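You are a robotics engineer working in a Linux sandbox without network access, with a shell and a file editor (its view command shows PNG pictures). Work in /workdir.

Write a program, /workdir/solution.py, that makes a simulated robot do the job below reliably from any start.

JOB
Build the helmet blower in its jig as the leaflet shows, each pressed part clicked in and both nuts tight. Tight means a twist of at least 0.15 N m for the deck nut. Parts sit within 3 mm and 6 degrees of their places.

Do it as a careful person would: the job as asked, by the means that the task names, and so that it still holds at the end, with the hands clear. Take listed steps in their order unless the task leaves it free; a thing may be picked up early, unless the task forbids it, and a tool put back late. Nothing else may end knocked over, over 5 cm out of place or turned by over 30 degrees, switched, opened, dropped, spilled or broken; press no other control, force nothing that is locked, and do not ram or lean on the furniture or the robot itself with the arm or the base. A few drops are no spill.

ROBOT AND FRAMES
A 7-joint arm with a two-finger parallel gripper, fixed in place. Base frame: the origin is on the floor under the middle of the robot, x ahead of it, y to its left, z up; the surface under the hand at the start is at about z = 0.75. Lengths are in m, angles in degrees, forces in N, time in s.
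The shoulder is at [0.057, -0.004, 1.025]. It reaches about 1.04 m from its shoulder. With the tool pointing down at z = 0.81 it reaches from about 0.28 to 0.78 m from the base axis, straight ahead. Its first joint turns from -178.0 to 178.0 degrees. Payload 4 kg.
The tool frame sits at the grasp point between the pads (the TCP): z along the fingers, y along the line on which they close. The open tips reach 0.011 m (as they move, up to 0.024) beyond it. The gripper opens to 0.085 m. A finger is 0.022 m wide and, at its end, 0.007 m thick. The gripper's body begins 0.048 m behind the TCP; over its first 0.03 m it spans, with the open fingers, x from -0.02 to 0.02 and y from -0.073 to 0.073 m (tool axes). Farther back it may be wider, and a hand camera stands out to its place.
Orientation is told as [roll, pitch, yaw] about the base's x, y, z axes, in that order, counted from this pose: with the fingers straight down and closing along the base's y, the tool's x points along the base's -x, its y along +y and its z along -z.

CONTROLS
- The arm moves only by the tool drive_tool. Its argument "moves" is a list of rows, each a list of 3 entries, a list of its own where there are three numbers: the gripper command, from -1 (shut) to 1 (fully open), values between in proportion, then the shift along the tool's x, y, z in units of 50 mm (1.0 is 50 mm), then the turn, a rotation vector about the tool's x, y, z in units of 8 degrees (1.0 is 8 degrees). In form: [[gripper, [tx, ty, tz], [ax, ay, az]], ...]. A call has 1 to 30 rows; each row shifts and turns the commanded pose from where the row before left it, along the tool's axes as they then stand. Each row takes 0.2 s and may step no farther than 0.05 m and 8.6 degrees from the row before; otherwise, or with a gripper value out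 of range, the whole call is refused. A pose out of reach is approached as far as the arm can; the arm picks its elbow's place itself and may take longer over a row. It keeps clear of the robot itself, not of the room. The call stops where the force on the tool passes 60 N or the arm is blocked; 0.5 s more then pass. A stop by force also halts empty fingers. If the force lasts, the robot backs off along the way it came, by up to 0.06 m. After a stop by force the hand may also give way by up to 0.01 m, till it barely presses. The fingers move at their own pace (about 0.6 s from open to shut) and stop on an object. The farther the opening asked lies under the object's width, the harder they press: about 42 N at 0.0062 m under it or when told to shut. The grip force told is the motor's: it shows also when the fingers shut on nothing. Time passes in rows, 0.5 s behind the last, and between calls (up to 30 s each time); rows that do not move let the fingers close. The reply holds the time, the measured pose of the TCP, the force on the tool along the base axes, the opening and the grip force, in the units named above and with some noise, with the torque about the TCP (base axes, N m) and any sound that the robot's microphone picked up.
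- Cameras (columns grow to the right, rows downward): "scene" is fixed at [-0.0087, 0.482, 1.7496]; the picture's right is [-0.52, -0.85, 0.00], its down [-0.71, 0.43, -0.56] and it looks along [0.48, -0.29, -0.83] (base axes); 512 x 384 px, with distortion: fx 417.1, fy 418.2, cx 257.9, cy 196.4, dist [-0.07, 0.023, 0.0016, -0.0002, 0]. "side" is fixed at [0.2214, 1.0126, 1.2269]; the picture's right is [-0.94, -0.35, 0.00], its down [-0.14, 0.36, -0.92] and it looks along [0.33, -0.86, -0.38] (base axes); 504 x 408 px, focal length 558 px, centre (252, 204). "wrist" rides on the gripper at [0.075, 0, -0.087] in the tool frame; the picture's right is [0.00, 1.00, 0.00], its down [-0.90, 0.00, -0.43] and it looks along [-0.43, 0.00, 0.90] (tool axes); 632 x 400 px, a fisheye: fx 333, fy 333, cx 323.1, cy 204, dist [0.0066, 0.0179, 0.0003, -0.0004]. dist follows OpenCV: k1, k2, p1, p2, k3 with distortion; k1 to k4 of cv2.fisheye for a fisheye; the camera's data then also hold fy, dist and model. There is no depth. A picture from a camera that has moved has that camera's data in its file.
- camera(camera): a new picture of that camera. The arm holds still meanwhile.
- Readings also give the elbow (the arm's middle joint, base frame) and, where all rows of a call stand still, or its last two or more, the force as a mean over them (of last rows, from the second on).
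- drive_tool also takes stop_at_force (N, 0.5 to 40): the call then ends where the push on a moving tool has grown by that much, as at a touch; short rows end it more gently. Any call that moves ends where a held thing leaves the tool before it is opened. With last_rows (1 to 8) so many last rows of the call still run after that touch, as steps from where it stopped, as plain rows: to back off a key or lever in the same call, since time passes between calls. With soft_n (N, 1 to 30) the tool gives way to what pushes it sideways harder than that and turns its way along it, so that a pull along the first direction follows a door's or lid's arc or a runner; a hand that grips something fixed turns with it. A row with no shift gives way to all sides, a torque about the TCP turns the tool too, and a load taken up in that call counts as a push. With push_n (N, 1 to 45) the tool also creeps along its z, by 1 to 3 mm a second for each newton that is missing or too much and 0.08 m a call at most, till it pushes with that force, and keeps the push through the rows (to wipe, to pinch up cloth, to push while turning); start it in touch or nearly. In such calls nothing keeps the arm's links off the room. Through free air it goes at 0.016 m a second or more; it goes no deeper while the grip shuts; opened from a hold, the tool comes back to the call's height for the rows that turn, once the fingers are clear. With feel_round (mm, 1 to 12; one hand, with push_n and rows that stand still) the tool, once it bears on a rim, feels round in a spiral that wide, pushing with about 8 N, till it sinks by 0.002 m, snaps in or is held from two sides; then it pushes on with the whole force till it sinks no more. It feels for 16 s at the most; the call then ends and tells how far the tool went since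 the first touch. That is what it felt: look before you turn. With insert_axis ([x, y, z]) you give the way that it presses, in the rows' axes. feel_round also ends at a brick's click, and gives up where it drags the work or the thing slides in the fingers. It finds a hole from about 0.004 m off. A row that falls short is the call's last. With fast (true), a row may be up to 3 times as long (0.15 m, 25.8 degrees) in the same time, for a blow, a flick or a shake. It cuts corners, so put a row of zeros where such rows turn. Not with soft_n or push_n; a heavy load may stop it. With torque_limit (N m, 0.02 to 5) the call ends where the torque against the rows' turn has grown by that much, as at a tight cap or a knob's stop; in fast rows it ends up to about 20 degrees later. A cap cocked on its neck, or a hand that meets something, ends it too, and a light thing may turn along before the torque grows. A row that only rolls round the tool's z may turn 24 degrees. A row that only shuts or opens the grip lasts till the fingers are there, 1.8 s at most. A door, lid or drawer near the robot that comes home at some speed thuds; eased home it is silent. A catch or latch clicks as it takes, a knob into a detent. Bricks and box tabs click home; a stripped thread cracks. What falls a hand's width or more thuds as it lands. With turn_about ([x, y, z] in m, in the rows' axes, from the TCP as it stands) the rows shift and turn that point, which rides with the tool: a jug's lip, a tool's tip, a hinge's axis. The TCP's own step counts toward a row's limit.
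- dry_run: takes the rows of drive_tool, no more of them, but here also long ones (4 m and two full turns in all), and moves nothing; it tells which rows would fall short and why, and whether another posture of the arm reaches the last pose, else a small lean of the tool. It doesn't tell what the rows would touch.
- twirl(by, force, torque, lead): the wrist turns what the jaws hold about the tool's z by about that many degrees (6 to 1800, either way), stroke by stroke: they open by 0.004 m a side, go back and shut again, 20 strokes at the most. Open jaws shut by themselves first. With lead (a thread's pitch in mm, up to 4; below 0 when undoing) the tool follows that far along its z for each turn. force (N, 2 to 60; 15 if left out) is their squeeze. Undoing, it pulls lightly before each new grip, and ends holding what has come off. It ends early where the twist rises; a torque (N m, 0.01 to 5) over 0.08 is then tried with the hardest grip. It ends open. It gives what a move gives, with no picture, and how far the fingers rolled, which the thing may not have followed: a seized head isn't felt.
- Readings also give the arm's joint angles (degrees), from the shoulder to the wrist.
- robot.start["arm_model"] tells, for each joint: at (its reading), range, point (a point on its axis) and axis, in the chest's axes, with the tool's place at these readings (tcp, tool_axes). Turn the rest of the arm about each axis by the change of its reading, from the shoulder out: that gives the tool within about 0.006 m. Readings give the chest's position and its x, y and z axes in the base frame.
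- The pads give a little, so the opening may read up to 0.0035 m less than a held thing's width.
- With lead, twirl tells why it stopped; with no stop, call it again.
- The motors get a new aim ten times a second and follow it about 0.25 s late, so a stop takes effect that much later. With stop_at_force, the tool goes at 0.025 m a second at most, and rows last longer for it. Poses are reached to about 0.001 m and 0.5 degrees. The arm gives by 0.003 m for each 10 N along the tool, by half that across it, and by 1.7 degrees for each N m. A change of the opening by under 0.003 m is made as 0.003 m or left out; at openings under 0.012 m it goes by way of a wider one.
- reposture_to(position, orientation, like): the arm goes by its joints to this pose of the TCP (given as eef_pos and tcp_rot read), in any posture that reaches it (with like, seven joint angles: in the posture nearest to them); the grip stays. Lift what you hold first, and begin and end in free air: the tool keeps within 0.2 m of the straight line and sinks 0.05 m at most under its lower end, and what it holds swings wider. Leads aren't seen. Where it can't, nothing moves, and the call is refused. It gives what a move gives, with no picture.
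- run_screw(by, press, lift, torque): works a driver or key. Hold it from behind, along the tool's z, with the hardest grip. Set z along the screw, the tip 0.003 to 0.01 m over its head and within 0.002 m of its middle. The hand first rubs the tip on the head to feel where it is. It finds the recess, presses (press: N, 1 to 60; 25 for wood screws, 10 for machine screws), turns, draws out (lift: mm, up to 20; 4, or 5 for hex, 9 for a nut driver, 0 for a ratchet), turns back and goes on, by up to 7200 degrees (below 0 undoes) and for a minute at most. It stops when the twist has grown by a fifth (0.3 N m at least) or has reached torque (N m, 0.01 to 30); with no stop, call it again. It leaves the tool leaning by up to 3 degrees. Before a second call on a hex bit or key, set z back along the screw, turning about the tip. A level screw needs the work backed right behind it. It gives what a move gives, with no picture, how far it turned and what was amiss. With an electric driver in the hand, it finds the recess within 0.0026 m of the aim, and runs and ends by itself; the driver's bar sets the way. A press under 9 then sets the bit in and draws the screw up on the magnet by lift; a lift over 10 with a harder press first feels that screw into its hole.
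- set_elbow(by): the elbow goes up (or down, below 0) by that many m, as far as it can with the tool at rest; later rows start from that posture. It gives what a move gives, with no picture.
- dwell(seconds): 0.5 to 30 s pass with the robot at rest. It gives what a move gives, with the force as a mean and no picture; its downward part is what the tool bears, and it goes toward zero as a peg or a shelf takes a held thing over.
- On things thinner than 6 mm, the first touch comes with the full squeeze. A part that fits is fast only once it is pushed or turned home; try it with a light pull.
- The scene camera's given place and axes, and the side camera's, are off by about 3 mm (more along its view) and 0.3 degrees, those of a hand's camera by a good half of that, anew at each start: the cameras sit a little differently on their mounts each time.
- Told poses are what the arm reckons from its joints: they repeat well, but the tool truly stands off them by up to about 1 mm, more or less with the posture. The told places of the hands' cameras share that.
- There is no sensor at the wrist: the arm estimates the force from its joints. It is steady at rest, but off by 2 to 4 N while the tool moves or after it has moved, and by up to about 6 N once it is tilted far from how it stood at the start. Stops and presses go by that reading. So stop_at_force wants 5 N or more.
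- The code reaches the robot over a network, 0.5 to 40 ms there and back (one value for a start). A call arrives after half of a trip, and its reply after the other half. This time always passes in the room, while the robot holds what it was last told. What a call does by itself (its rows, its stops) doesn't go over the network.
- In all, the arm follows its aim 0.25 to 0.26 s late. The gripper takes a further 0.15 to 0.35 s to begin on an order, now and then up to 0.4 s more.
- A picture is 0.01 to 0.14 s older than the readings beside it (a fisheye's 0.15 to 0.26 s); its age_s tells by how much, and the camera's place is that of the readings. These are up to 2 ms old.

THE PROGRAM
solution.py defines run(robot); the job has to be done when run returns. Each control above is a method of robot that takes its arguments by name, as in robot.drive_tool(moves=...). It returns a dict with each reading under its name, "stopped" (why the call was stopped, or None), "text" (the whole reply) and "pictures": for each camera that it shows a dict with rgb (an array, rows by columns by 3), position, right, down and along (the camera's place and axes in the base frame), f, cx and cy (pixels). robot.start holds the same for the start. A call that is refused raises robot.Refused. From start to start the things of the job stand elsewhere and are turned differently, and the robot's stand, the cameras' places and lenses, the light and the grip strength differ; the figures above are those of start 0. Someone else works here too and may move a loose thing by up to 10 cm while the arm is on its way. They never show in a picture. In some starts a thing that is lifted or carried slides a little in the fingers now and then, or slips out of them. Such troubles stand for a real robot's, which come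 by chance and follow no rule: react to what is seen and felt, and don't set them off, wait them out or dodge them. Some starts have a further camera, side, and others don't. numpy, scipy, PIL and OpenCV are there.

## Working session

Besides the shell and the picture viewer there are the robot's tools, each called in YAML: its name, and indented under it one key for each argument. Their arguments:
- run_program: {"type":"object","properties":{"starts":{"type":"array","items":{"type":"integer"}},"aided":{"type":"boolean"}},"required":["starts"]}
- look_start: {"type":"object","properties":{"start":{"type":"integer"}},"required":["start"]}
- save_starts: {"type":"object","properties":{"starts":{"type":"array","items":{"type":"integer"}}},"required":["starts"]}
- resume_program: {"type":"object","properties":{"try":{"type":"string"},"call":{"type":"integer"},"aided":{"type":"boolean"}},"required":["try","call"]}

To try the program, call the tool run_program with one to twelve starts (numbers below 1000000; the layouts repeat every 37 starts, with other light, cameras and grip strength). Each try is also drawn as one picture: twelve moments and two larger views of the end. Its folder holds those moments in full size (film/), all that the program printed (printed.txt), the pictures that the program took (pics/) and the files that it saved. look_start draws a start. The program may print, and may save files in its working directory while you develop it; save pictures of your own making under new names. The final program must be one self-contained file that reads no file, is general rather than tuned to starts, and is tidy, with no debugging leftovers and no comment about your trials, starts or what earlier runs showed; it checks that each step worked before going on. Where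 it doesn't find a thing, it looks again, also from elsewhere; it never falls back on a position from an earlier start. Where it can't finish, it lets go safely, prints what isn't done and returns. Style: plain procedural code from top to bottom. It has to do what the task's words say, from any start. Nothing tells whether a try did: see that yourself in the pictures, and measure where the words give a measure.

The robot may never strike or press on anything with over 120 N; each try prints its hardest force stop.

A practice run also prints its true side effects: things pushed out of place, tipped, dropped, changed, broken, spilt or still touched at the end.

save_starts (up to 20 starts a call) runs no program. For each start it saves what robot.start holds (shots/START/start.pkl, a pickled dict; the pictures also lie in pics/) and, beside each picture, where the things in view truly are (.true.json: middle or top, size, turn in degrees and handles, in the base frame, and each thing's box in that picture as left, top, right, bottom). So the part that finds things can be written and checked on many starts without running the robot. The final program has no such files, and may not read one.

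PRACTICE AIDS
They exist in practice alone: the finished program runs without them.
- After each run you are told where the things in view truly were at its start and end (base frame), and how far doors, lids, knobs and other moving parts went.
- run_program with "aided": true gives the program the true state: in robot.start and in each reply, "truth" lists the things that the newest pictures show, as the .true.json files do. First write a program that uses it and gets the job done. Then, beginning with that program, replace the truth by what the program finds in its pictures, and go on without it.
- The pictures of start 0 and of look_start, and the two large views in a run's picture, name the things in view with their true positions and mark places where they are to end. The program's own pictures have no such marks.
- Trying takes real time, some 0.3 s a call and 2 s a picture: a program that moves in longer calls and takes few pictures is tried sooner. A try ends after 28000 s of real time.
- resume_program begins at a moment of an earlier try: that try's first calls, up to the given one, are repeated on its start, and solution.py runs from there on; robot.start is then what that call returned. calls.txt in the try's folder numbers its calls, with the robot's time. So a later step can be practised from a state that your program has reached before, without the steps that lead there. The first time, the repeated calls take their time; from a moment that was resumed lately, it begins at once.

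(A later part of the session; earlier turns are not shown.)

View /workdir/tmp/m0.png

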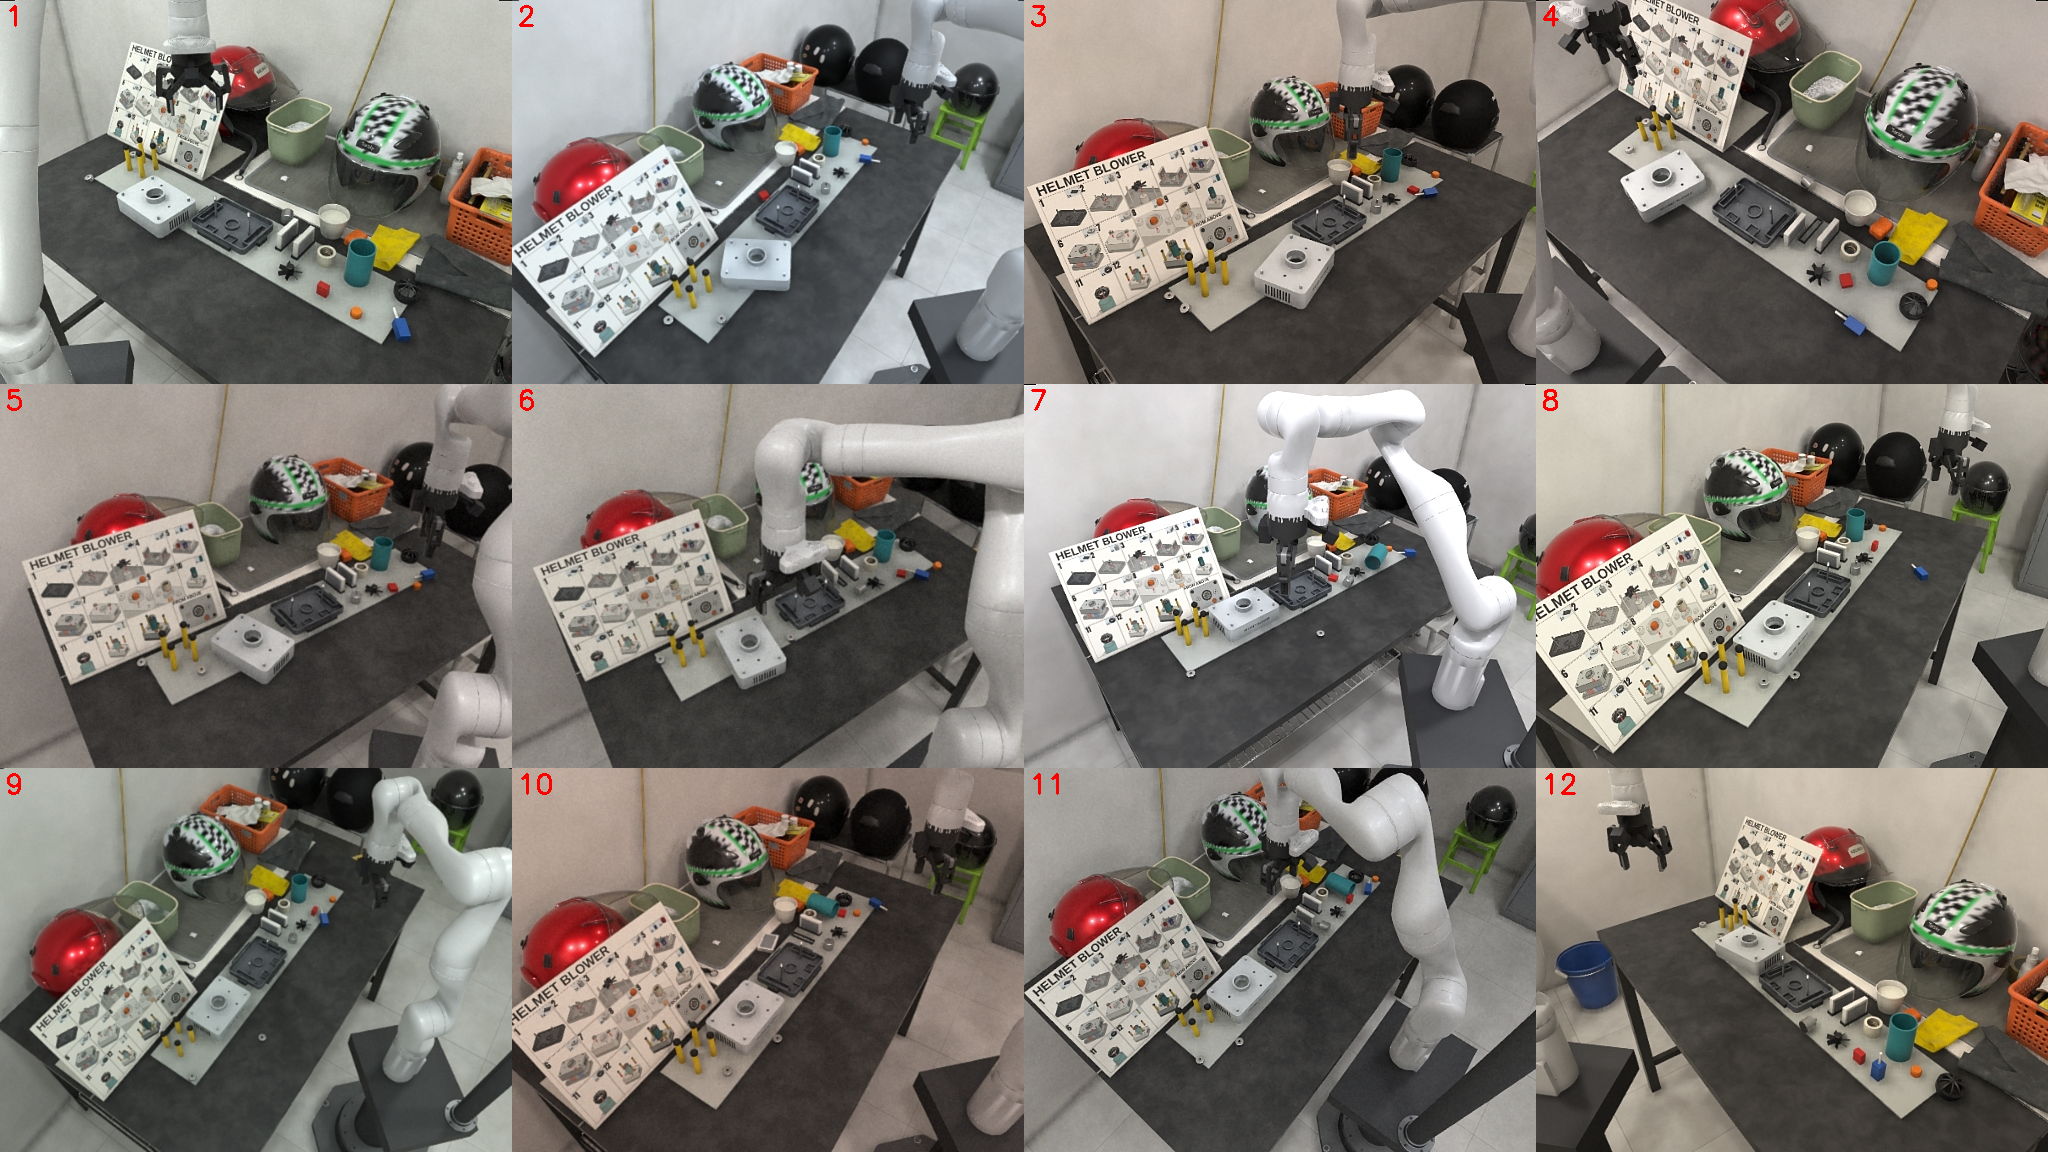

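```bash
cd /workdir; mkdir -p dev; cat > dev/geo.py <<'E'
import numpy as np, cv2, json, pickle
from scipy.spatial.transform import Rotation as Rot
def axes(c): return np.array([c['right'],c['down'],c['along']],float)
def project(c,P):
    P=np.asarray(P,float); q=(P-np.asarray(c['position']))@axes(c).T
    x,y,z=q[...,0],q[...,1],q[...,2]; m=c.get('model'); fy=c.get('fy',c['f'])
    if m=='fisheye':
        r=np.hypot(x,y)+1e-12; t=np.arctan2(r,z); k=c['dist']; t2=t*t
        s=t*(1+t2*(k[0]+t2*(k[1]+t2*(k[2]+t2*k[3]))))/r; a,b=x*s,y*s
    else:
        a,b=x/z,y/z
        if m=='radial':
            k1,k2,p1,p2,k3=c['dist']; r2=a*a+b*b; g=1+r2*(k1+r2*(k2+r2*k3))
            a,b=a*g+2*p1*a*b+p2*(r2+2*a*a), b*g+p1*(r2+2*b*b)+2*p2*a*b
    return np.stack([c['f']*a+c['cx'],fy*b+c['cy']],-1)
def ray(c,uv):
    uv=np.asarray(uv,float).reshape(-1,1,2); K=np.array([[c['f'],0,c['cx']],[0,c.get('fy',c['f']),c['cy']],[0,0,1]])
    m=c.get('model')
    if m=='fisheye': n=cv2.fisheye.undistortPoints(uv,K,np.array(c['dist'],float))
    else: n=cv2.undistortPoints(uv,K,np.array(c.get('dist',[0]*5),float))
    n=n.reshape(-1,2); d=np.c_[n,np.ones(len(n))]@axes(c); return d/np.linalg.norm(d,axis=1)[:,None]
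def onplane(c,uv,z):
    d=ray(c,uv); p=np.asarray(c['position']); return p+d*((z-p[2])/d[:,2])[:,None]
def tri(obs):
    A=np.zeros((3,3)); b=np.zeros(3)
    for c,uv in obs:
        d=ray(c,uv)[0]; M=np.eye(3)-np.outer(d,d); A+=M; b+=M@np.asarray(c['position'])
    return np.linalg.solve(A,b)
def start(s): return pickle.load(open(f'/workdir/shots/{s}/start.pkl','rb'))
def load(png):
    c=json.load(open(png[:-4]+'.json')); c['rgb']=cv2.imread(png)[...,::-1].copy(); return c
E
cd dev; python3 -c "
from geo import *
d=start(0)['pictures']; sc=d['scene']; sd=d['side']
print(onplane(sc,np.array([[255,793],[677,588]])/3,0.75))
print(tri([(sc,np.array([572,290])/3),(sd,[113,105])]))
print('mat',onplane(sc,np.array([[447,717],[526,863],[1186,354],[1268,440]])/3,0.756))
w=d['wrist']
print('mat',onplane(w,np.array([[1723,335],[108,420]])/3,0.756))
print('base',onplane(w,np.array([[862,468]])/3,0.77))
for s in range(0,40):
    d=start(s); p=d['pictures']; w=p['wrist']
    print(s,d['eef_pos'],d['tcp_rot'],d['chest position'],list(p),w['f'],w['cx'],w['cy'],w['rgb'].shape,d['joint angles'])
"
```

```text
[[0.62466768 0.63107157 0.75      ]
 [0.62175527 0.208093   0.75      ]]
[0.77627296 0.20941284 1.01403398]
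mat [[ 0.60294858  0.45505178  0.756     ]
 [ 0.43972769  0.45282911  0.756     ]
 [ 0.60015228 -0.4258412   0.756     ]
 [ 0.45969536 -0.41534116  0.756     ]]
mat [[ 0.44010655  0.45678484  0.756     ]
 [ 0.47681101 -0.42654051  0.756     ]]
base [[0.52248515 0.01826788 0.77      ]]
0 [0.4678, 0.0658, 1.0992] [0.0, -0.1, 0.0] [0.0, -0.0, 1.0247] ['scene', 'wrist', 'side'] 333.0 323.1 204.0 (400, 632, 3) [-36.7, 33.1, -81.8, 79.4, 32.8, 94.4, 139.3]
1 [0.4617, -0.2891, 1.0754] [0.0, 0.0, 0.0] [-0.0, 0.0002, 1.0246] ['scene', 'wrist', 'side'] 333.0 323.1 204.0 (400, 632, 3) [-20.3, 26.3, 26.8, 68.9, -11.5, 87.4, -134.9]
2 [0.1292, -0.4416, 1.0321] [-0.1, 0.0, 0.1] [0.0002, -0.0002, 1.0249] ['scene', 'wrist', 'side'] 333.0 323.1 204.0 (400, 632, 3) [-81.2, 19.8, 0.1, 84.8, 0.0, 75.3, -98.7]
3 [0.4239, -0.3145, 1.0095] [0.1, 0.0, 0.0] [0.0002, -0.0002, 1.0248] ['scene', 'wrist', 'side'] 333.0 323.1 204.0 (400, 632, 3) [-34.3, 25.2, 10.4, 81.0, -4.6, 74.3, -135.0]
4 [0.4878, 0.2406, 1.0562] [0.0, 0.0, -0.1] [0.0001, 0.0001, 1.0249] ['scene', 'wrist', 'side'] 333.0 323.1 204.0 (400, 632, 3) [15.1, 27.2, -23.9, 71.5, 10.7, 83.4, 142.1]
5 [0.0867, -0.4513, 1.0194] [0.0, 0.0, 0.0] [0.0002, -0.0, 1.0247] ['scene', 'wrist', 'side'] 333.0 323.1 204.0 (400, 632, 3) [-86.3, 21.0, 0.7, 85.4, -0.2, 73.7, -93.0]
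6 [0.4512, 0.0906, 1.0486] [0.0, -0.1, 0.0] [0.0001, -0.0001, 1.0249] ['scene', 'wrist', 'side'] 333.0 323.1 204.0 (400, 632, 3) [-30.9, 24.8, -64.7, 89.4, 22.7, 80.2, 144.3]
7 [0.4598, -0.003, 1.054] [0.0, 0.0, 0.0] [-0.0, 0.0001, 1.0248] ['scene', 'wrist', 'side'] 333.0 323.1 204.0 (400, 632, 3) [127.7, -47.8, 76.7, 91.8, 46.8, 98.5, 131.9]
8 [0.1398, -0.4374, 1.0171] [0.0, -0.1, -0.1] [-0.0001, -0.0001, 1.0249] ['scene', 'wrist', 'side'] 333.0 323.1 204.0 (400, 632, 3) [-79.0, 20.0, 1.2, 87.3, -0.5, 72.7, -99.8]
9 [0.0867, -0.3658, 1.0862] [0.0, 0.0, 0.0] [0.0, -0.0001, 1.0248] ['scene', 'wrist', 'side'] 333.0 323.1 204.0 (400, 632, 3) [-85.9, 7.7, 0.1, 90.8, 0.0, 81.5, -93.9]
10 [0.0676, -0.4547, 1.0446] [0.0, 0.0, 0.0] [-0.0, -0.0001, 1.0249] ['scene', 'wrist', 'side'] 333.0 323.1 204.0 (400, 632, 3) [-89.1, 20.5, 0.2, 81.4, -0.1, 78.1, -90.7]
11 [0.5382, -0.0719, 1.0256] [0.0, 0.0, -0.2] [-0.0002, -0.0, 1.0247] ['scene', 'wrist', 'side'] 333.0 323.1 204.0 (400, 632, 3) [17.2, 28.2, 42.3, 79.3, -18.8, 79.6, -155.2]
12 [0.45, -0.0923, 1.0609] [0.0, 0.0, 0.0] [-0.0001, -0.0001, 1.0248] ['scene', 'wrist', 'side'] 333.0 323.1 204.0 (400, 632, 3) [6.0, 13.0, 25.0, 89.8, -5.6, 78.4, -160.4]
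13 [0.3614, -0.284, 1.0068] [0.0, 0.0, 0.0] [0.0, 0.0, 1.0249] ['scene', 'wrist', 'side'] 333.0 323.1 204.0 (400, 632, 3) [-40.7, 16.6, 3.7, 94.2, -1.1, 69.3, -135.4]
14 [0.4596, 0.2904, 1.0347] [0.0, -0.1, -0.1] [-0.0, 0.0001, 1.0248] ['scene', 'wrist', 'side'] 333.0 323.1 204.0 (400, 632, 3) [28.7, 26.7, -11.9, 74.4, 5.4, 79.4, 139.7]
15 [0.1888, -0.3908, 1.0083] [0.0, 0.0, 0.0] [0.0, -0.0001, 1.0247] ['scene', 'wrist', 'side'] 333.0 323.1 204.0 (400, 632, 3) [-70.6, 16.2, 1.7, 94.5, -0.5, 69.3, -107.5]
16 [0.4298, -0.1634, 1.0633] [0.0, 0.0, 0.0] [-0.0001, 0.0, 1.025] ['scene', 'wrist', 'side'] 333.0 323.1 204.0 (400, 632, 3) [-4.3, 13.5, 25.4, 88.8, -5.9, 79.0, -149.7]
17 [0.2348, -0.3953, 1.0721] [0.0, 0.0, 0.0] [0.0001, 0.0, 1.0249] ['scene', 'wrist', 'side'] 333.0 323.1 204.0 (400, 632, 3) [-64.7, 16.7, 2.3, 81.8, -0.7, 81.5, -113.0]
18 [0.3666, -0.2643, 1.0768] [0.0, 0.0, 0.0] [0.0, 0.0, 1.0247] ['scene', 'wrist', 'side'] 333.0 323.1 204.0 (400, 632, 3) [-30.9, 12.8, 13.0, 86.3, -2.9, 81.2, -136.0]
19 [0.5117, -0.1833, 1.0025] [0.0, 0.0, 0.0] [-0.0, 0.0001, 1.0248] ['scene', 'wrist', 'side'] 333.0 323.1 204.0 (400, 632, 3) [2.6, 29.4, 40.4, 81.5, -19.1, 76.1, -141.2]
20 [0.2991, 0.3494, 1.0715] [0.1, 0.0, 0.0] [0.0002, 0.0001, 1.0246] ['scene', 'wrist', 'side'] 333.0 323.1 204.0 (400, 632, 3) [54.7, 15.5, -0.9, 83.5, 0.2, 80.9, 124.4]
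21 [0.0331, -0.4313, 1.0873] [0.0, 0.0, 0.0] [0.0002, -0.0001, 1.025] ['scene', 'wrist', 'side'] 333.0 323.1 204.0 (400, 632, 3) [-82.0, 16.5, 16.5, 79.7, -4.6, 84.5, -81.8]
22 [0.3917, -0.2407, 1.1025] [0.0, 0.0, 0.0] [0.0001, 0.0003, 1.0248] ['scene', 'wrist', 'side'] 333.0 323.1 204.0 (400, 632, 3) [-18.7, 13.4, 23.1, 81.5, -5.2, 86.2, -138.4]
23 [-0.0401, -0.374, 1.0769] [0.0, 0.0, 0.0] [-0.0001, -0.0, 1.0247] ['scene', 'wrist', 'side'] 333.0 323.1 204.0 (400, 632, 3) [-104.2, 10.5, 1.2, 89.0, -0.3, 80.5, -74.6]
24 [0.4913, -0.2317, 1.0081] [0.0, 0.0, 0.0] [-0.0, -0.0, 1.0247] ['scene', 'wrist', 'side'] 333.0 323.1 204.0 (400, 632, 3) [-6.3, 28.6, 36.0, 80.2, -16.8, 76.5, -137.3]
25 [0.3113, -0.3387, 1.0988] [-0.1, 0.0, 0.1] [-0.0001, -0.0, 1.0249] ['scene', 'wrist', 'side'] 333.0 323.1 204.0 (400, 632, 3) [-34.5, 15.3, 26.1, 80.1, -6.6, 86.1, -119.7]
26 [0.4605, -0.2783, 1.0378] [-0.1, 0.0, 0.1] [-0.0, 0.0, 1.0247] ['scene', 'wrist', 'side'] 333.0 323.1 204.0 (400, 632, 3) [-19.5, 25.9, 24.8, 76.3, -10.7, 80.1, -135.9]
27 [0.5407, 0.0563, 1.0051] [0.0, 0.0, -0.1] [-0.0, 0.0001, 1.0247] ['scene', 'wrist', 'side'] 333.0 323.1 204.0 (400, 632, 3) [-23.9, 35.5, -54.1, 79.5, 28.6, 79.2, 149.8]
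28 [0.3804, 0.2963, 1.0003] [0.0, 0.0, 0.0] [0.0, -0.0, 1.0248] ['scene', 'wrist', 'side'] 333.0 323.1 204.0 (400, 632, 3) [36.7, 20.1, -8.2, 90.7, 3.0, 69.4, 134.6]
29 [-0.0655, -0.456, 1.0188] [0.0, 0.0, 0.0] [-0.0, -0.0001, 1.0249] ['scene', 'wrist', 'side'] 333.0 323.1 204.0 (400, 632, 3) [-105.5, 23.7, 0.2, 81.4, 0.0, 74.9, -74.4]
30 [0.0137, -0.3763, 1.0704] [0.0, 0.0, -0.1] [0.0001, -0.0001, 1.0246] ['scene', 'wrist', 'side'] 333.0 323.1 204.0 (400, 632, 3) [-95.7, 9.6, 1.9, 91.3, -0.3, 79.1, -82.5]
31 [0.2968, -0.3508, 1.0736] [0.0, 0.0, 0.0] [0.0, 0.0, 1.0248] ['scene', 'wrist', 'side'] 333.0 323.1 204.0 (400, 632, 3) [-55.5, 15.5, 0.9, 83.2, -0.2, 81.3, -123.6]
32 [0.3521, -0.3382, 1.0714] [0.0, 0.0, -0.1] [0.0002, 0.0, 1.0248] ['scene', 'wrist', 'side'] 333.0 323.1 204.0 (400, 632, 3) [-35.4, 19.0, 20.4, 79.5, -6.6, 82.7, -124.5]
33 [0.4811, -0.2518, 1.0386] [0.1, 0.0, 0.0] [-0.0, -0.0001, 1.0247] ['scene', 'wrist', 'side'] 333.0 323.1 204.0 (400, 632, 3) [-9.9, 27.5, 35.0, 75.7, -15.6, 81.5, -135.9]
34 [0.1952, -0.4166, 1.087] [-0.1, -0.1, 0.1] [0.0001, -0.0, 1.0248] ['scene', 'wrist', 'side'] 333.0 323.1 204.0 (400, 632, 3) [-55.9, 17.6, 23.3, 78.9, -6.9, 84.8, -101.1]
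35 [0.3948, -0.2354, 1.1022] [-0.1, 0.1, 0.0] [0.0, -0.0, 1.0247] ['scene', 'wrist', 'side'] 333.0 323.1 204.0 (400, 632, 3) [-17.6, 13.3, 23.2, 81.6, -5.1, 86.1, -139.4]
36 [0.5258, -0.1391, 1.0305] [0.0, 0.0, -0.1] [0.0001, 0.0, 1.0249] ['scene', 'wrist', 'side'] 333.0 323.1 204.0 (400, 632, 3) [7.7, 28.0, 40.2, 78.0, -17.9, 80.4, -148.0]
37 [0.3541, 0.2927, 1.016] [-0.1, 0.0, 0.0] [-0.0, -0.0, 1.0248] ['scene', 'wrist', 'side'] 333.0 323.1 204.0 (400, 632, 3) [42.3, 16.4, -3.2, 92.7, 1.0, 71.0, 134.3]
38 [0.4471, 0.0336, 1.1006] [0.0, 0.0, 0.0] [-0.0002, -0.0001, 1.0248] ['scene', 'wrist', 'side'] 333.0 323.1 204.0 (400, 632, 3) [-45.8, 33.1, -88.4, 83.3, 33.2, 94.7, 140.7]
39 [0.0976, -0.4493, 1.0143] [0.0, 0.0, 0.0] [0.0003, 0.0001, 1.0246] ['scene', 'wrist', 'side'] 333.0 323.1 204.0 (400, 632, 3) [-85.4, 21.0, -0.1, 86.3, 0.0, 72.6, -94.7]
```

```bash
cd /workdir; cat > dev/lib0.py <<'E'
import numpy as np, cv2, json
from scipy.spatial.transform import Rotation as Rot
DOWN=np.diag([-1.,1,-1])
S={}
def ori(yaw=0,pitch=0,roll=0): return Rot.from_euler('xyz',[roll,pitch,yaw],degrees=True).as_matrix()@DOWN
def rpy(R): return Rot.from_matrix(R@DOWN).as_euler('xyz',degrees=True)
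def note(r):
    S['r']=r
    if 'eef_pos' in r:
        S['p']=np.array(r['eef_pos'],float); a=r['tcp_rot']; S['R']=ori(a[2],a[1],a[0])
    return r
def begin(robot):
    S['robot']=robot; S['g']=1.0; note(robot.start)
def rows_to(p0,R0,p1,R1,g,step=0.045,turn=8.0):
    rv=Rot.from_matrix(R0.T@R1).as_rotvec(degrees=True)
    n=max(1,int(np.ceil(max(np.linalg.norm(p1-p0)/step,np.linalg.norm(rv)/turn))))
    rows=[]; R=R0
    for i in range(n):
        rows.append([float(g),(R.T@(p1-p0)/n/0.05).tolist(),(rv/n/8).tolist()])
        R=R@Rot.from_rotvec(rv/n,degrees=True).as_matrix()
    return rows
def go(p=None,R=None,g=None,step=0.045,turn=8.0,**kw):
    p=S['p'] if p is None else np.array(p,float); R=S['R'] if R is None else R
    if g is not None: S['g']=g
    rows=rows_to(S['p'],S['R'],p,R,S['g'],step,turn)
    for i in range(0,len(rows),30):
        r=note(S['robot'].drive_tool(moves=rows[i:i+30],**kw))
        if r['stopped']: print('STOP',r['stopped']); break
    return r
def snap(cam='wrist'):
    r=S['robot'].camera(camera=cam); return r['pictures'][cam]
CAM=np.array([0.075,0,-0.087]); LOOK=np.array([-0.43,0,0.9]); LOOK/=np.linalg.norm(LOOK)
def view(target,dist,R): return np.array(target)-dist*(R@LOOK)-R@CAM
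E
cat dev/lib0.py > solution.py; cat >> solution.py <<'E'
def run(robot):
    begin(robot)
    R=ori(0,-34.5)
    up=np.array([0.5,0,0.866])
    first=True
    for h in (0.225,0.14,0.06):
        for y in (0.55,0.42,0.29) if h!=0.14 else (0.29,0.42,0.55):
            t=np.array([0.623,y,0.75])+up*h
            p=view(t+up*0.02,0.175 if h>0.1 else 0.2,R if h>0.1 else ori(0,-15))
            if first: go([p[0]-0.03,p[1],1.1],R); first=False
            r=go(p,R if h>0.1 else ori(0,-15)); print(p,r['text']); print(list(r),list(r['pictures']))
            snap()
E
```

```text
(no output)
```

run_program:
  starts: [0]

```text
start 0: the program ran to its end; ended at 15 s after 19 calls; force stops 0; side effects: none; picture: runs/003_start0/film.png
truly, at the start (base frame, m): air filter middle [0.562, -0.115, 0.78], turned -90.0 degrees; air filter middle [0.562, -0.16, 0.78], turned -90.0 degrees; blower deck middle [0.472, 0.228, 0.785], turned 167.0 degrees; heater ring middle [0.562, -0.22, 0.771], turned -90.0 degrees; fan motor middle [0.477, -0.12, 0.777], turned -90.0 degrees; fan middle [0.48, -0.196, 0.767], turned -90.0 degrees; thermal cutout middle [0.477, -0.265, 0.77], turned -90.0 degrees; timer middle [0.455, -0.336, 0.766], turned 125.0 degrees; deck nut middle [0.493, 0.353, 0.762], turned -171.0 degrees; deck nut middle [0.478, 0.472, 0.756], turned 35.0 degrees; air duct middle [0.562, -0.3, 0.801], turned -90.0 degrees; nozzle guard middle [0.438, -0.409, 0.772], turned -98.0 degrees; timer wheel middle [0.504, -0.397, 0.763], turned 102.0 degrees; liner prop middle [0.53, 0.355, 0.798], turned -90.0 degrees; liner prop middle [0.58, 0.355, 0.798], turned -90.0 degrees; liner prop middle [0.53, 0.41, 0.798], turned -90.0 degrees
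truly, at the end (base frame, m): air filter middle [0.562, -0.115, 0.78], turned -90.0 degrees; air filter middle [0.562, -0.16, 0.78], turned -90.0 degrees; blower deck middle [0.472, 0.228, 0.785], turned 167.0 degrees; heater ring middle [0.562, -0.22, 0.771], turned -90.0 degrees; fan motor middle [0.477, -0.12, 0.777], turned -90.0 degrees; fan middle [0.48, -0.196, 0.767], turned -90.0 degrees; thermal cutout middle [0.477, -0.265, 0.77], turned -90.0 degrees; timer middle [0.455, -0.336, 0.766], turned 125.0 degrees; deck nut middle [0.493, 0.353, 0.762], turned -171.0 degrees; deck nut middle [0.478, 0.472, 0.756], turned 35.0 degrees; air duct middle [0.562, -0.3, 0.801], turned -90.0 degrees; nozzle guard middle [0.438, -0.409, 0.772], turned -98.0 degrees; timer wheel middle [0.504, -0.397, 0.763], turned 102.0 degrees; liner prop middle [0.53, 0.355, 0.798], turned -90.0 degrees; liner prop middle [0.58, 0.355, 0.798], turned -90.0 degrees; liner prop middle [0.53, 0.41, 0.798], turned -90.0 degrees
0, 0.0, 0.0], [0.0, 1.0, 0.0], [0.0, 0.0, 1.0]]
['stopped', 'text', 't', 'eef_pos', 'tcp_rot', 'ft_force', 'wrist_torque', 'gripper_width', 'grip_force', 'joint angles', 'elbow', "joints allow a turn about the tool's z of", 'chest position', 'chest axes', 'pictures'] []
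[0.62797275 0.55       0.90665218] t: 11.6
eef_pos: [0.6432, 0.5487, 0.9245]
tcp_rot: [0.1, -24.4, 0.3]
ft_force: [-0.6, 0.9, -0.5]
wrist_torque: [-0.2, -0.24, 0.13]
gripper_width: 0.0853
grip_force: 0.1
joint angles: [49.7, 75.8, -49.8, 2.3, 68.1, 86.9, 130.4]
elbow: [0.3292, 0.3051, 1.1329]
out of reach, approached as far as the arm can: row 2 (row 2: joint 4 at its end (1 is at the shoulder); short by 0.006 m and 3.0 degrees)
joints allow a turn about the tool's z of: [300.0, -40.0]
chest position: [0.0, -0.0, 1.0247]
chest axes: [[1.0, 0.0, 0.0], [0.0, 1.0, 0.0], [0.0, 0.0, 1.0]]
['stopped', 'text', 't', 'eef_pos', 'tcp_rot', 'ft_force', 'wrist_torque', 'gripper_width', 'grip_force', 'joint angles', 'elbow', 'out of reach, approached as far as the arm can', "joints allow a turn about the tool's z of", 'chest position', 'chest axes', 'pictures'] []
[0.62797275 0.42       0.90665218] t: 13.4
eef_pos: [0.6278, 0.4197, 0.9071]
tcp_rot: [0.3, -15.2, -0.2]
ft_force: [-0.4, -1.6, 0.5]
wrist_torque: [0.15, -0.05, 0.14]
gripper_width: 0.0853
grip_force: 0.1
joint angles: [22.6, 63.5, -59.4, 49.0, 64.1, 80.1, 115.1]
elbow: [0.4091, 0.1361, 1.217]
joints allow a turn about the tool's z of: [320.0, -60.0]
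chest position: [0.0, -0.0, 1.0247]
chest axes: [[1.0, -0.0001, 0.0], [0.0001, 1.0, 0.0], [0.0, 0.0, 1.0]]
['stopped', 'text', 't', 'eef_pos', 'tcp_rot', 'ft_force', 'wrist_torque', 'gripper_width', 'grip_force', 'joint angles', 'elbow', "joints allow a turn about the tool's z of", 'chest position', 'chest axes', 'pictures'] []
[0.62797275 0.29       0.90665218] t: 14.8
eef_pos: [0.6287, 0.2903, 0.9071]
tcp_rot: [0.1, -14.6, 0.0]
ft_force: [-0.6, 0.7, -1.6]
wrist_torque: [-0.16, -0.12, 0.07]
gripper_width: 0.0853
grip_force: 0.1
joint angles: [3.8, 56.9, -62.5, 70.6, 62.5, 72.9, 114.7]
elbow: [0.4092, 0.0139, 1.259]
joints allow a turn about the tool's z of: [360.0, -60.0]
chest position: [0.0, -0.0, 1.0247]
chest axes: [[1.0, -0.0001, 0.0], [0.0001, 1.0, 0.0], [0.0, 0.0, 1.0]]
['stopped', 'text', 't', 'eef_pos', 'tcp_rot', 'ft_force', 'wrist_torque', 'gripper_width', 'grip_force', 'joint angles', 'elbow', "joints allow a turn about the tool's z of", 'chest position', 'chest axes', 'pictures'] []
```

```bash
cd /workdir; ls runs/003_start0 runs/003_start0/pics; cat runs/003_start0/calls.txt | head -8; python3 - <<'E'
import cv2,glob,numpy as np
fs=sorted(glob.glob('runs/003_start0/pics/*wrist.png'))
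ims=[cv2.imread(f)[::-1,::-1] for f in fs][-9:]
cv2.imwrite('tmp/a.png',np.vstack([np.hstack(ims[i:i+3]) for i in range(0,9,3)]))
E
```

```text
runs/003_start0:
calls.txt
film
film.png
pics
printed.txt
solution.py

runs/003_start0/pics:
000_scene.json
000_scene.png
000_side.json
000_side.png
000_wrist.json
000_wrist.png
003_wrist.json
003_wrist.png
006_wrist.json
006_wrist.png
008_wrist.json
008_wrist.png
010_wrist.json
010_wrist.png
012_wrist.json
012_wrist.png
014_wrist.json
014_wrist.png
017_wrist.json
017_wrist.png
019_wrist.json
019_wrist.png
021_wrist.json
021_wrist.png
1 3.3 s drive_tool
2 4.2 s drive_tool
3 4.2 s camera
4 5.7 s drive_tool
5 5.8 s camera
6 6.9 s drive_tool
7 6.9 s camera
8 7.8 s drive_tool
```

View /workdir/tmp/a.png

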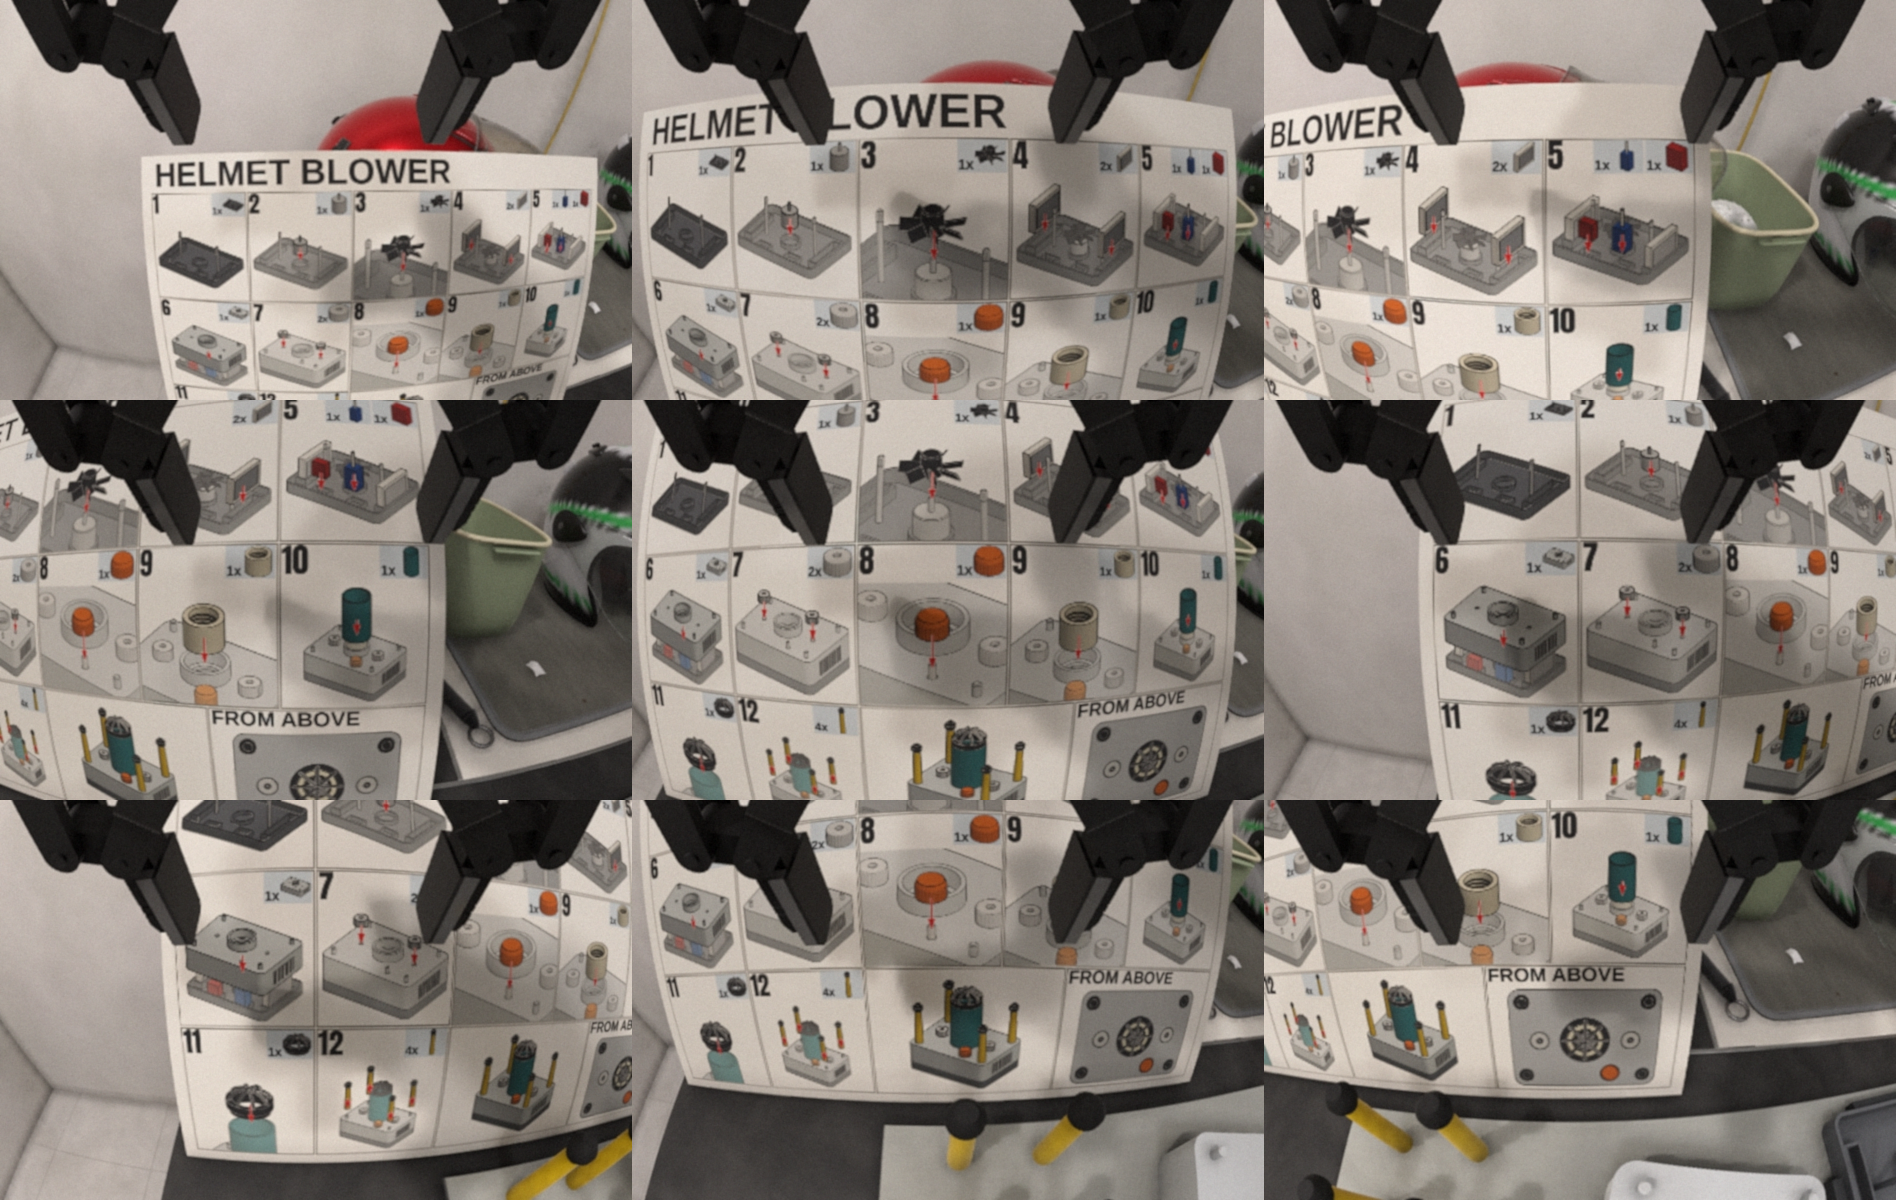

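```bash
cd /workdir; python3 - <<'E'
import json,glob
for t in json.load(open('shots/16/pics/000_scene.true.json'))['things']: print(t['name'],t['centre'],t['yaw'],t['tilt'])
E
cat dev/lib0.py > solution.py; cat >> solution.py <<'E'
def run(robot):
    begin(robot)
    B=np.array([0.522,0.07,0.77])
    go([0.5,0.0,1.0])
    for yaw in (0,60,-60):
        R=ori(yaw); go(view(B,0.19,R),R); robot.dwell(seconds=0.5); snap()
    R=ori(0,25.5); go(view(B,0.17,R),R); robot.dwell(seconds=0.5); snap()
    for dy in (0.05,-0.05):
        go(view(B+[0,dy,0],0.15,R),R); robot.dwell(seconds=0.5); snap()
    R=ori(0,-30); go(view(B,0.22,R),R); robot.dwell(seconds=0.5); snap()
    go([0.5,0.0,0.95],ori(0))
    for R,d in ((ori(0),0.19),(ori(0,25.5),0.18),(ori(0,-35),0.25)):
        ts=[[0.52,-0.08,0.78],[0.52,-0.16,0.78],[0.52,-0.25,0.79],[0.53,-0.33,0.78]]
        if d==0.18: ts=ts[::-1]
        for t in ts:
            r=go(view(t,d,R),R); robot.dwell(seconds=0.5); snap(); print(r['eef_pos'])
    go([0.45,-0.2,0.98],ori(0)); go([0.45,0.28,0.98])
    for R,d in ((ori(0),0.2),(ori(0,25.5),0.18),(ori(0,-35),0.25)):
        ts=[[0.503,0.286,0.80],[0.52,0.43,0.80]]
        if d==0.18: ts=ts[::-1]
        for t in ts:
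            r=go(view(t,d,R),R); robot.dwell(seconds=0.5); snap(); print(r['eef_pos'])
E
```

```text
air filter [0.562, -0.065, 0.78] -90.0 0
air filter [0.562, -0.11, 0.78] -90.0 0
blower deck [0.503, 0.286, 0.785] -26.0 0
heater ring [0.591, -0.174, 0.771] -93.0 0
fan motor [0.477, -0.07, 0.777] -90.0 0
fan [0.48, -0.146, 0.767] -90.0 0
thermal cutout [0.477, -0.215, 0.77] -90.0 0
timer [0.477, -0.27, 0.79] -90.0 0
deck nut [0.469, 0.521, 0.756] -140.0 0
deck nut [0.585, 0.518, 0.759] -66.0 22
air duct [0.562, -0.25, 0.801] -90.0 0
nozzle guard [0.562, -0.335, 0.774] -90.0 0
timer wheel [0.463, -0.347, 0.763] -138.0 0
liner prop [0.53, 0.405, 0.798] -90.0 0
liner prop [0.58, 0.405, 0.798] -90.0 0
liner prop [0.53, 0.46, 0.798] -90.0 0
```

run_program:
  starts: [16]
  aided: true

```text
start 16: the program ran to its end; ended at 75 s after 79 calls; force stops 0; side effects: none; picture: runs/004_start16/film.png
truly, at the start (base frame, m): air filter middle [0.562, -0.065, 0.78], turned -90.0 degrees; air filter middle [0.562, -0.11, 0.78], turned -90.0 degrees; blower deck middle [0.503, 0.286, 0.785], turned -26.0 degrees; heater ring middle [0.591, -0.174, 0.771], turned -93.0 degrees; fan motor middle [0.477, -0.07, 0.777], turned -90.0 degrees; fan middle [0.48, -0.146, 0.767], turned -90.0 degrees; thermal cutout middle [0.477, -0.215, 0.77], turned -90.0 degrees; timer middle [0.477, -0.27, 0.79], turned -90.0 degrees; deck nut middle [0.469, 0.521, 0.756], turned -140.0 degrees; deck nut middle [0.585, 0.518, 0.759], turned -66.0 degrees; air duct middle [0.562, -0.25, 0.801], turned -90.0 degrees; nozzle guard middle [0.562, -0.335, 0.774], turned -90.0 degrees; timer wheel middle [0.463, -0.347, 0.763], turned -138.0 degrees; liner prop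 middle [0.53, 0.405, 0.798], turned -90.0 degrees; liner prop middle [0.58, 0.405, 0.798], turned -90.0 degrees; liner prop middle [0.53, 0.46, 0.798], turned -90.0 degrees
truly, at the end (base frame, m): air filter middle [0.562, -0.065, 0.78], turned -90.0 degrees; air filter middle [0.562, -0.11, 0.78], turned -90.0 degrees; blower deck middle [0.503, 0.286, 0.785], turned -26.0 degrees; heater ring middle [0.591, -0.174, 0.771], turned -94.0 degrees; fan motor middle [0.477, -0.07, 0.777], turned -90.0 degrees; fan middle [0.478, -0.143, 0.767], turned -99.0 degrees; thermal cutout middle [0.477, -0.215, 0.77], turned -90.0 degrees; timer middle [0.477, -0.27, 0.79], turned -90.0 degrees; deck nut middle [0.469, 0.521, 0.756], turned -140.0 degrees; deck nut middle [0.585, 0.518, 0.759], turned -66.0 degrees; air duct middle [0.535, -0.183, 0.785], turned -168.0 degrees; nozzle guard middle [0.562, -0.335, 0.774], turned -90.0 degrees; timer wheel middle [0.463, -0.347, 0.763], turned -138.0 degrees; liner prop middle [0.53, 0.405, 0.798], turned -90.0 degrees; liner prop middle [0.58, 0.405, 0.798], turned -90.0 degrees; liner prop middle [0.53, 0.46, 0.798], turned -90.0 degrees
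[0.5124, -0.081, 0.8646]
[0.5122, -0.1593, 0.8644]
[0.5131, -0.2497, 0.875]
[0.5234, -0.329, 0.8649]
[0.5597, -0.3307, 0.8531]
[0.5513, -0.2495, 0.8659]
[0.549, -0.1614, 0.8374]
[0.5501, -0.0795, 0.8491]
[0.4249, -0.0808, 0.8731]
[0.4136, -0.1592, 0.8745]
[0.413, -0.2495, 0.8845]
[0.4237, -0.331, 0.8746]
[0.4916, 0.2871, 0.893]
[0.5005, 0.3658, 0.8931]
[0.5005, 0.3658, 0.8933]
[0.5218, 0.3107, 0.877]
[0.3964, 0.2858, 0.894]
[0.408, 0.3861, 0.894]
```

```bash
cd /workdir; cat > dev/mont.py <<'E'
import cv2,glob,numpy as np,sys
# mont.py run idx,idx.. cols scale [x0 y0 x1 y1]
run=sys.argv[1]; fs=sorted(glob.glob(f'/workdir/runs/{run}*/pics/*wrist.png'))
idx=eval('list('+sys.argv[2]+')') if sys.argv[2].startswith('range') else [int(a) for a in sys.argv[2].split(',')]
cols=int(sys.argv[3]); sc=float(sys.argv[4]); box=[int(a) for a in sys.argv[5:9]] or [0,0,632,400]
ims=[]
for i in idx:
    if i>=len(fs): continue
    im=cv2.imread(fs[i])[box[1]:box[3],box[0]:box[2]]; im=cv2.resize(im,None,fx=sc,fy=sc,interpolation=cv2.INTER_CUBIC)
    im=(255*(im/255.)**0.75).astype(np.uint8)
    cv2.putText(im,f'{i}:'+fs[i].split('/')[-1][:-10],(4,18),0,0.6,(0,0,255),2); ims.append(im)
while len(ims)%cols: ims.append(ims[0]*0)
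cv2.imwrite('/workdir/tmp/a.png',np.vstack([np.hstack(ims[i:i+cols]) for i in range(0,len(ims),cols)]))
print(len(fs))
E
python3 dev/mont.py 004 1,4,5,7 2 1.8 50 20 582 340
```

```text
26
```

View /workdir/tmp/a.png

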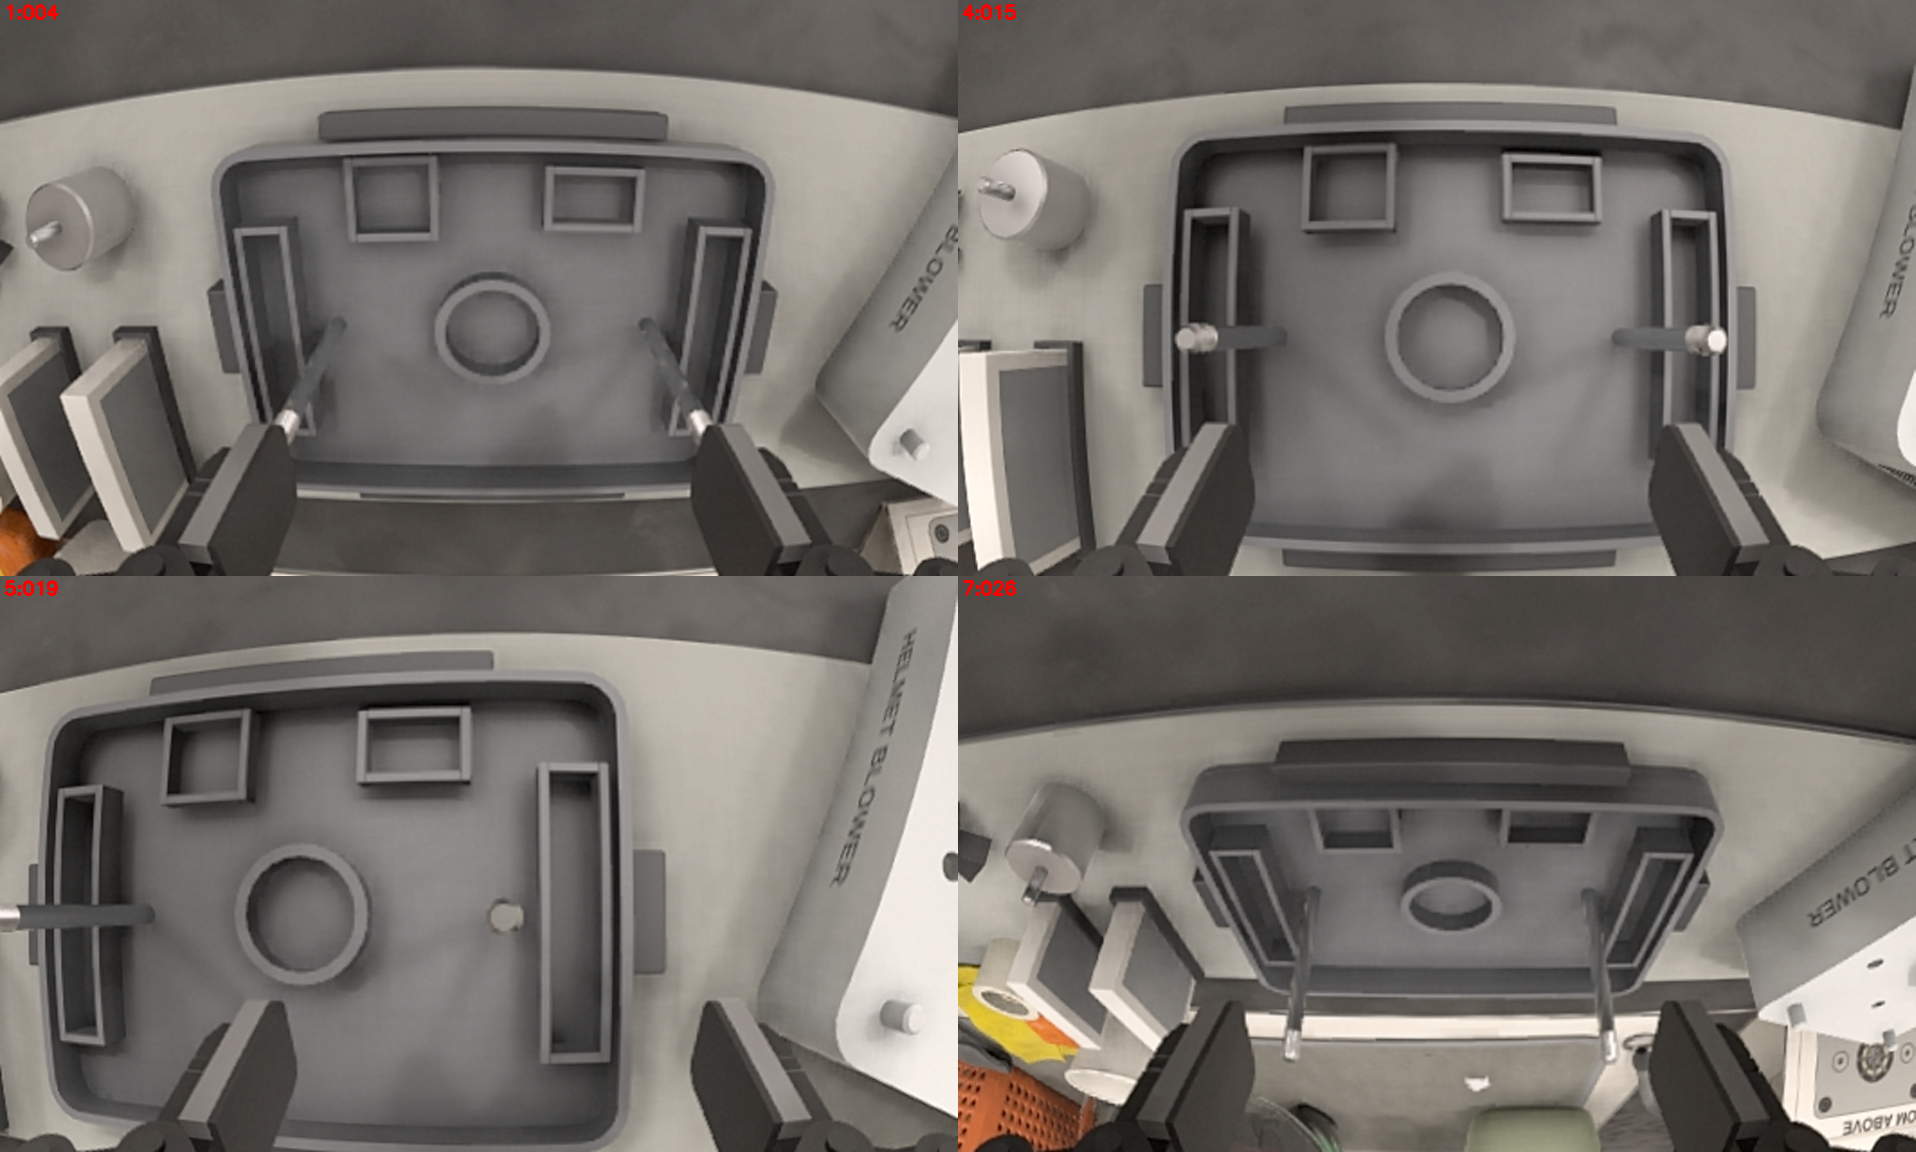

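```bash
cd /workdir; python3 dev/mont.py 004 9,11,12,14,17,19 2 1.8 50 0 582 320
```

```text
26
```

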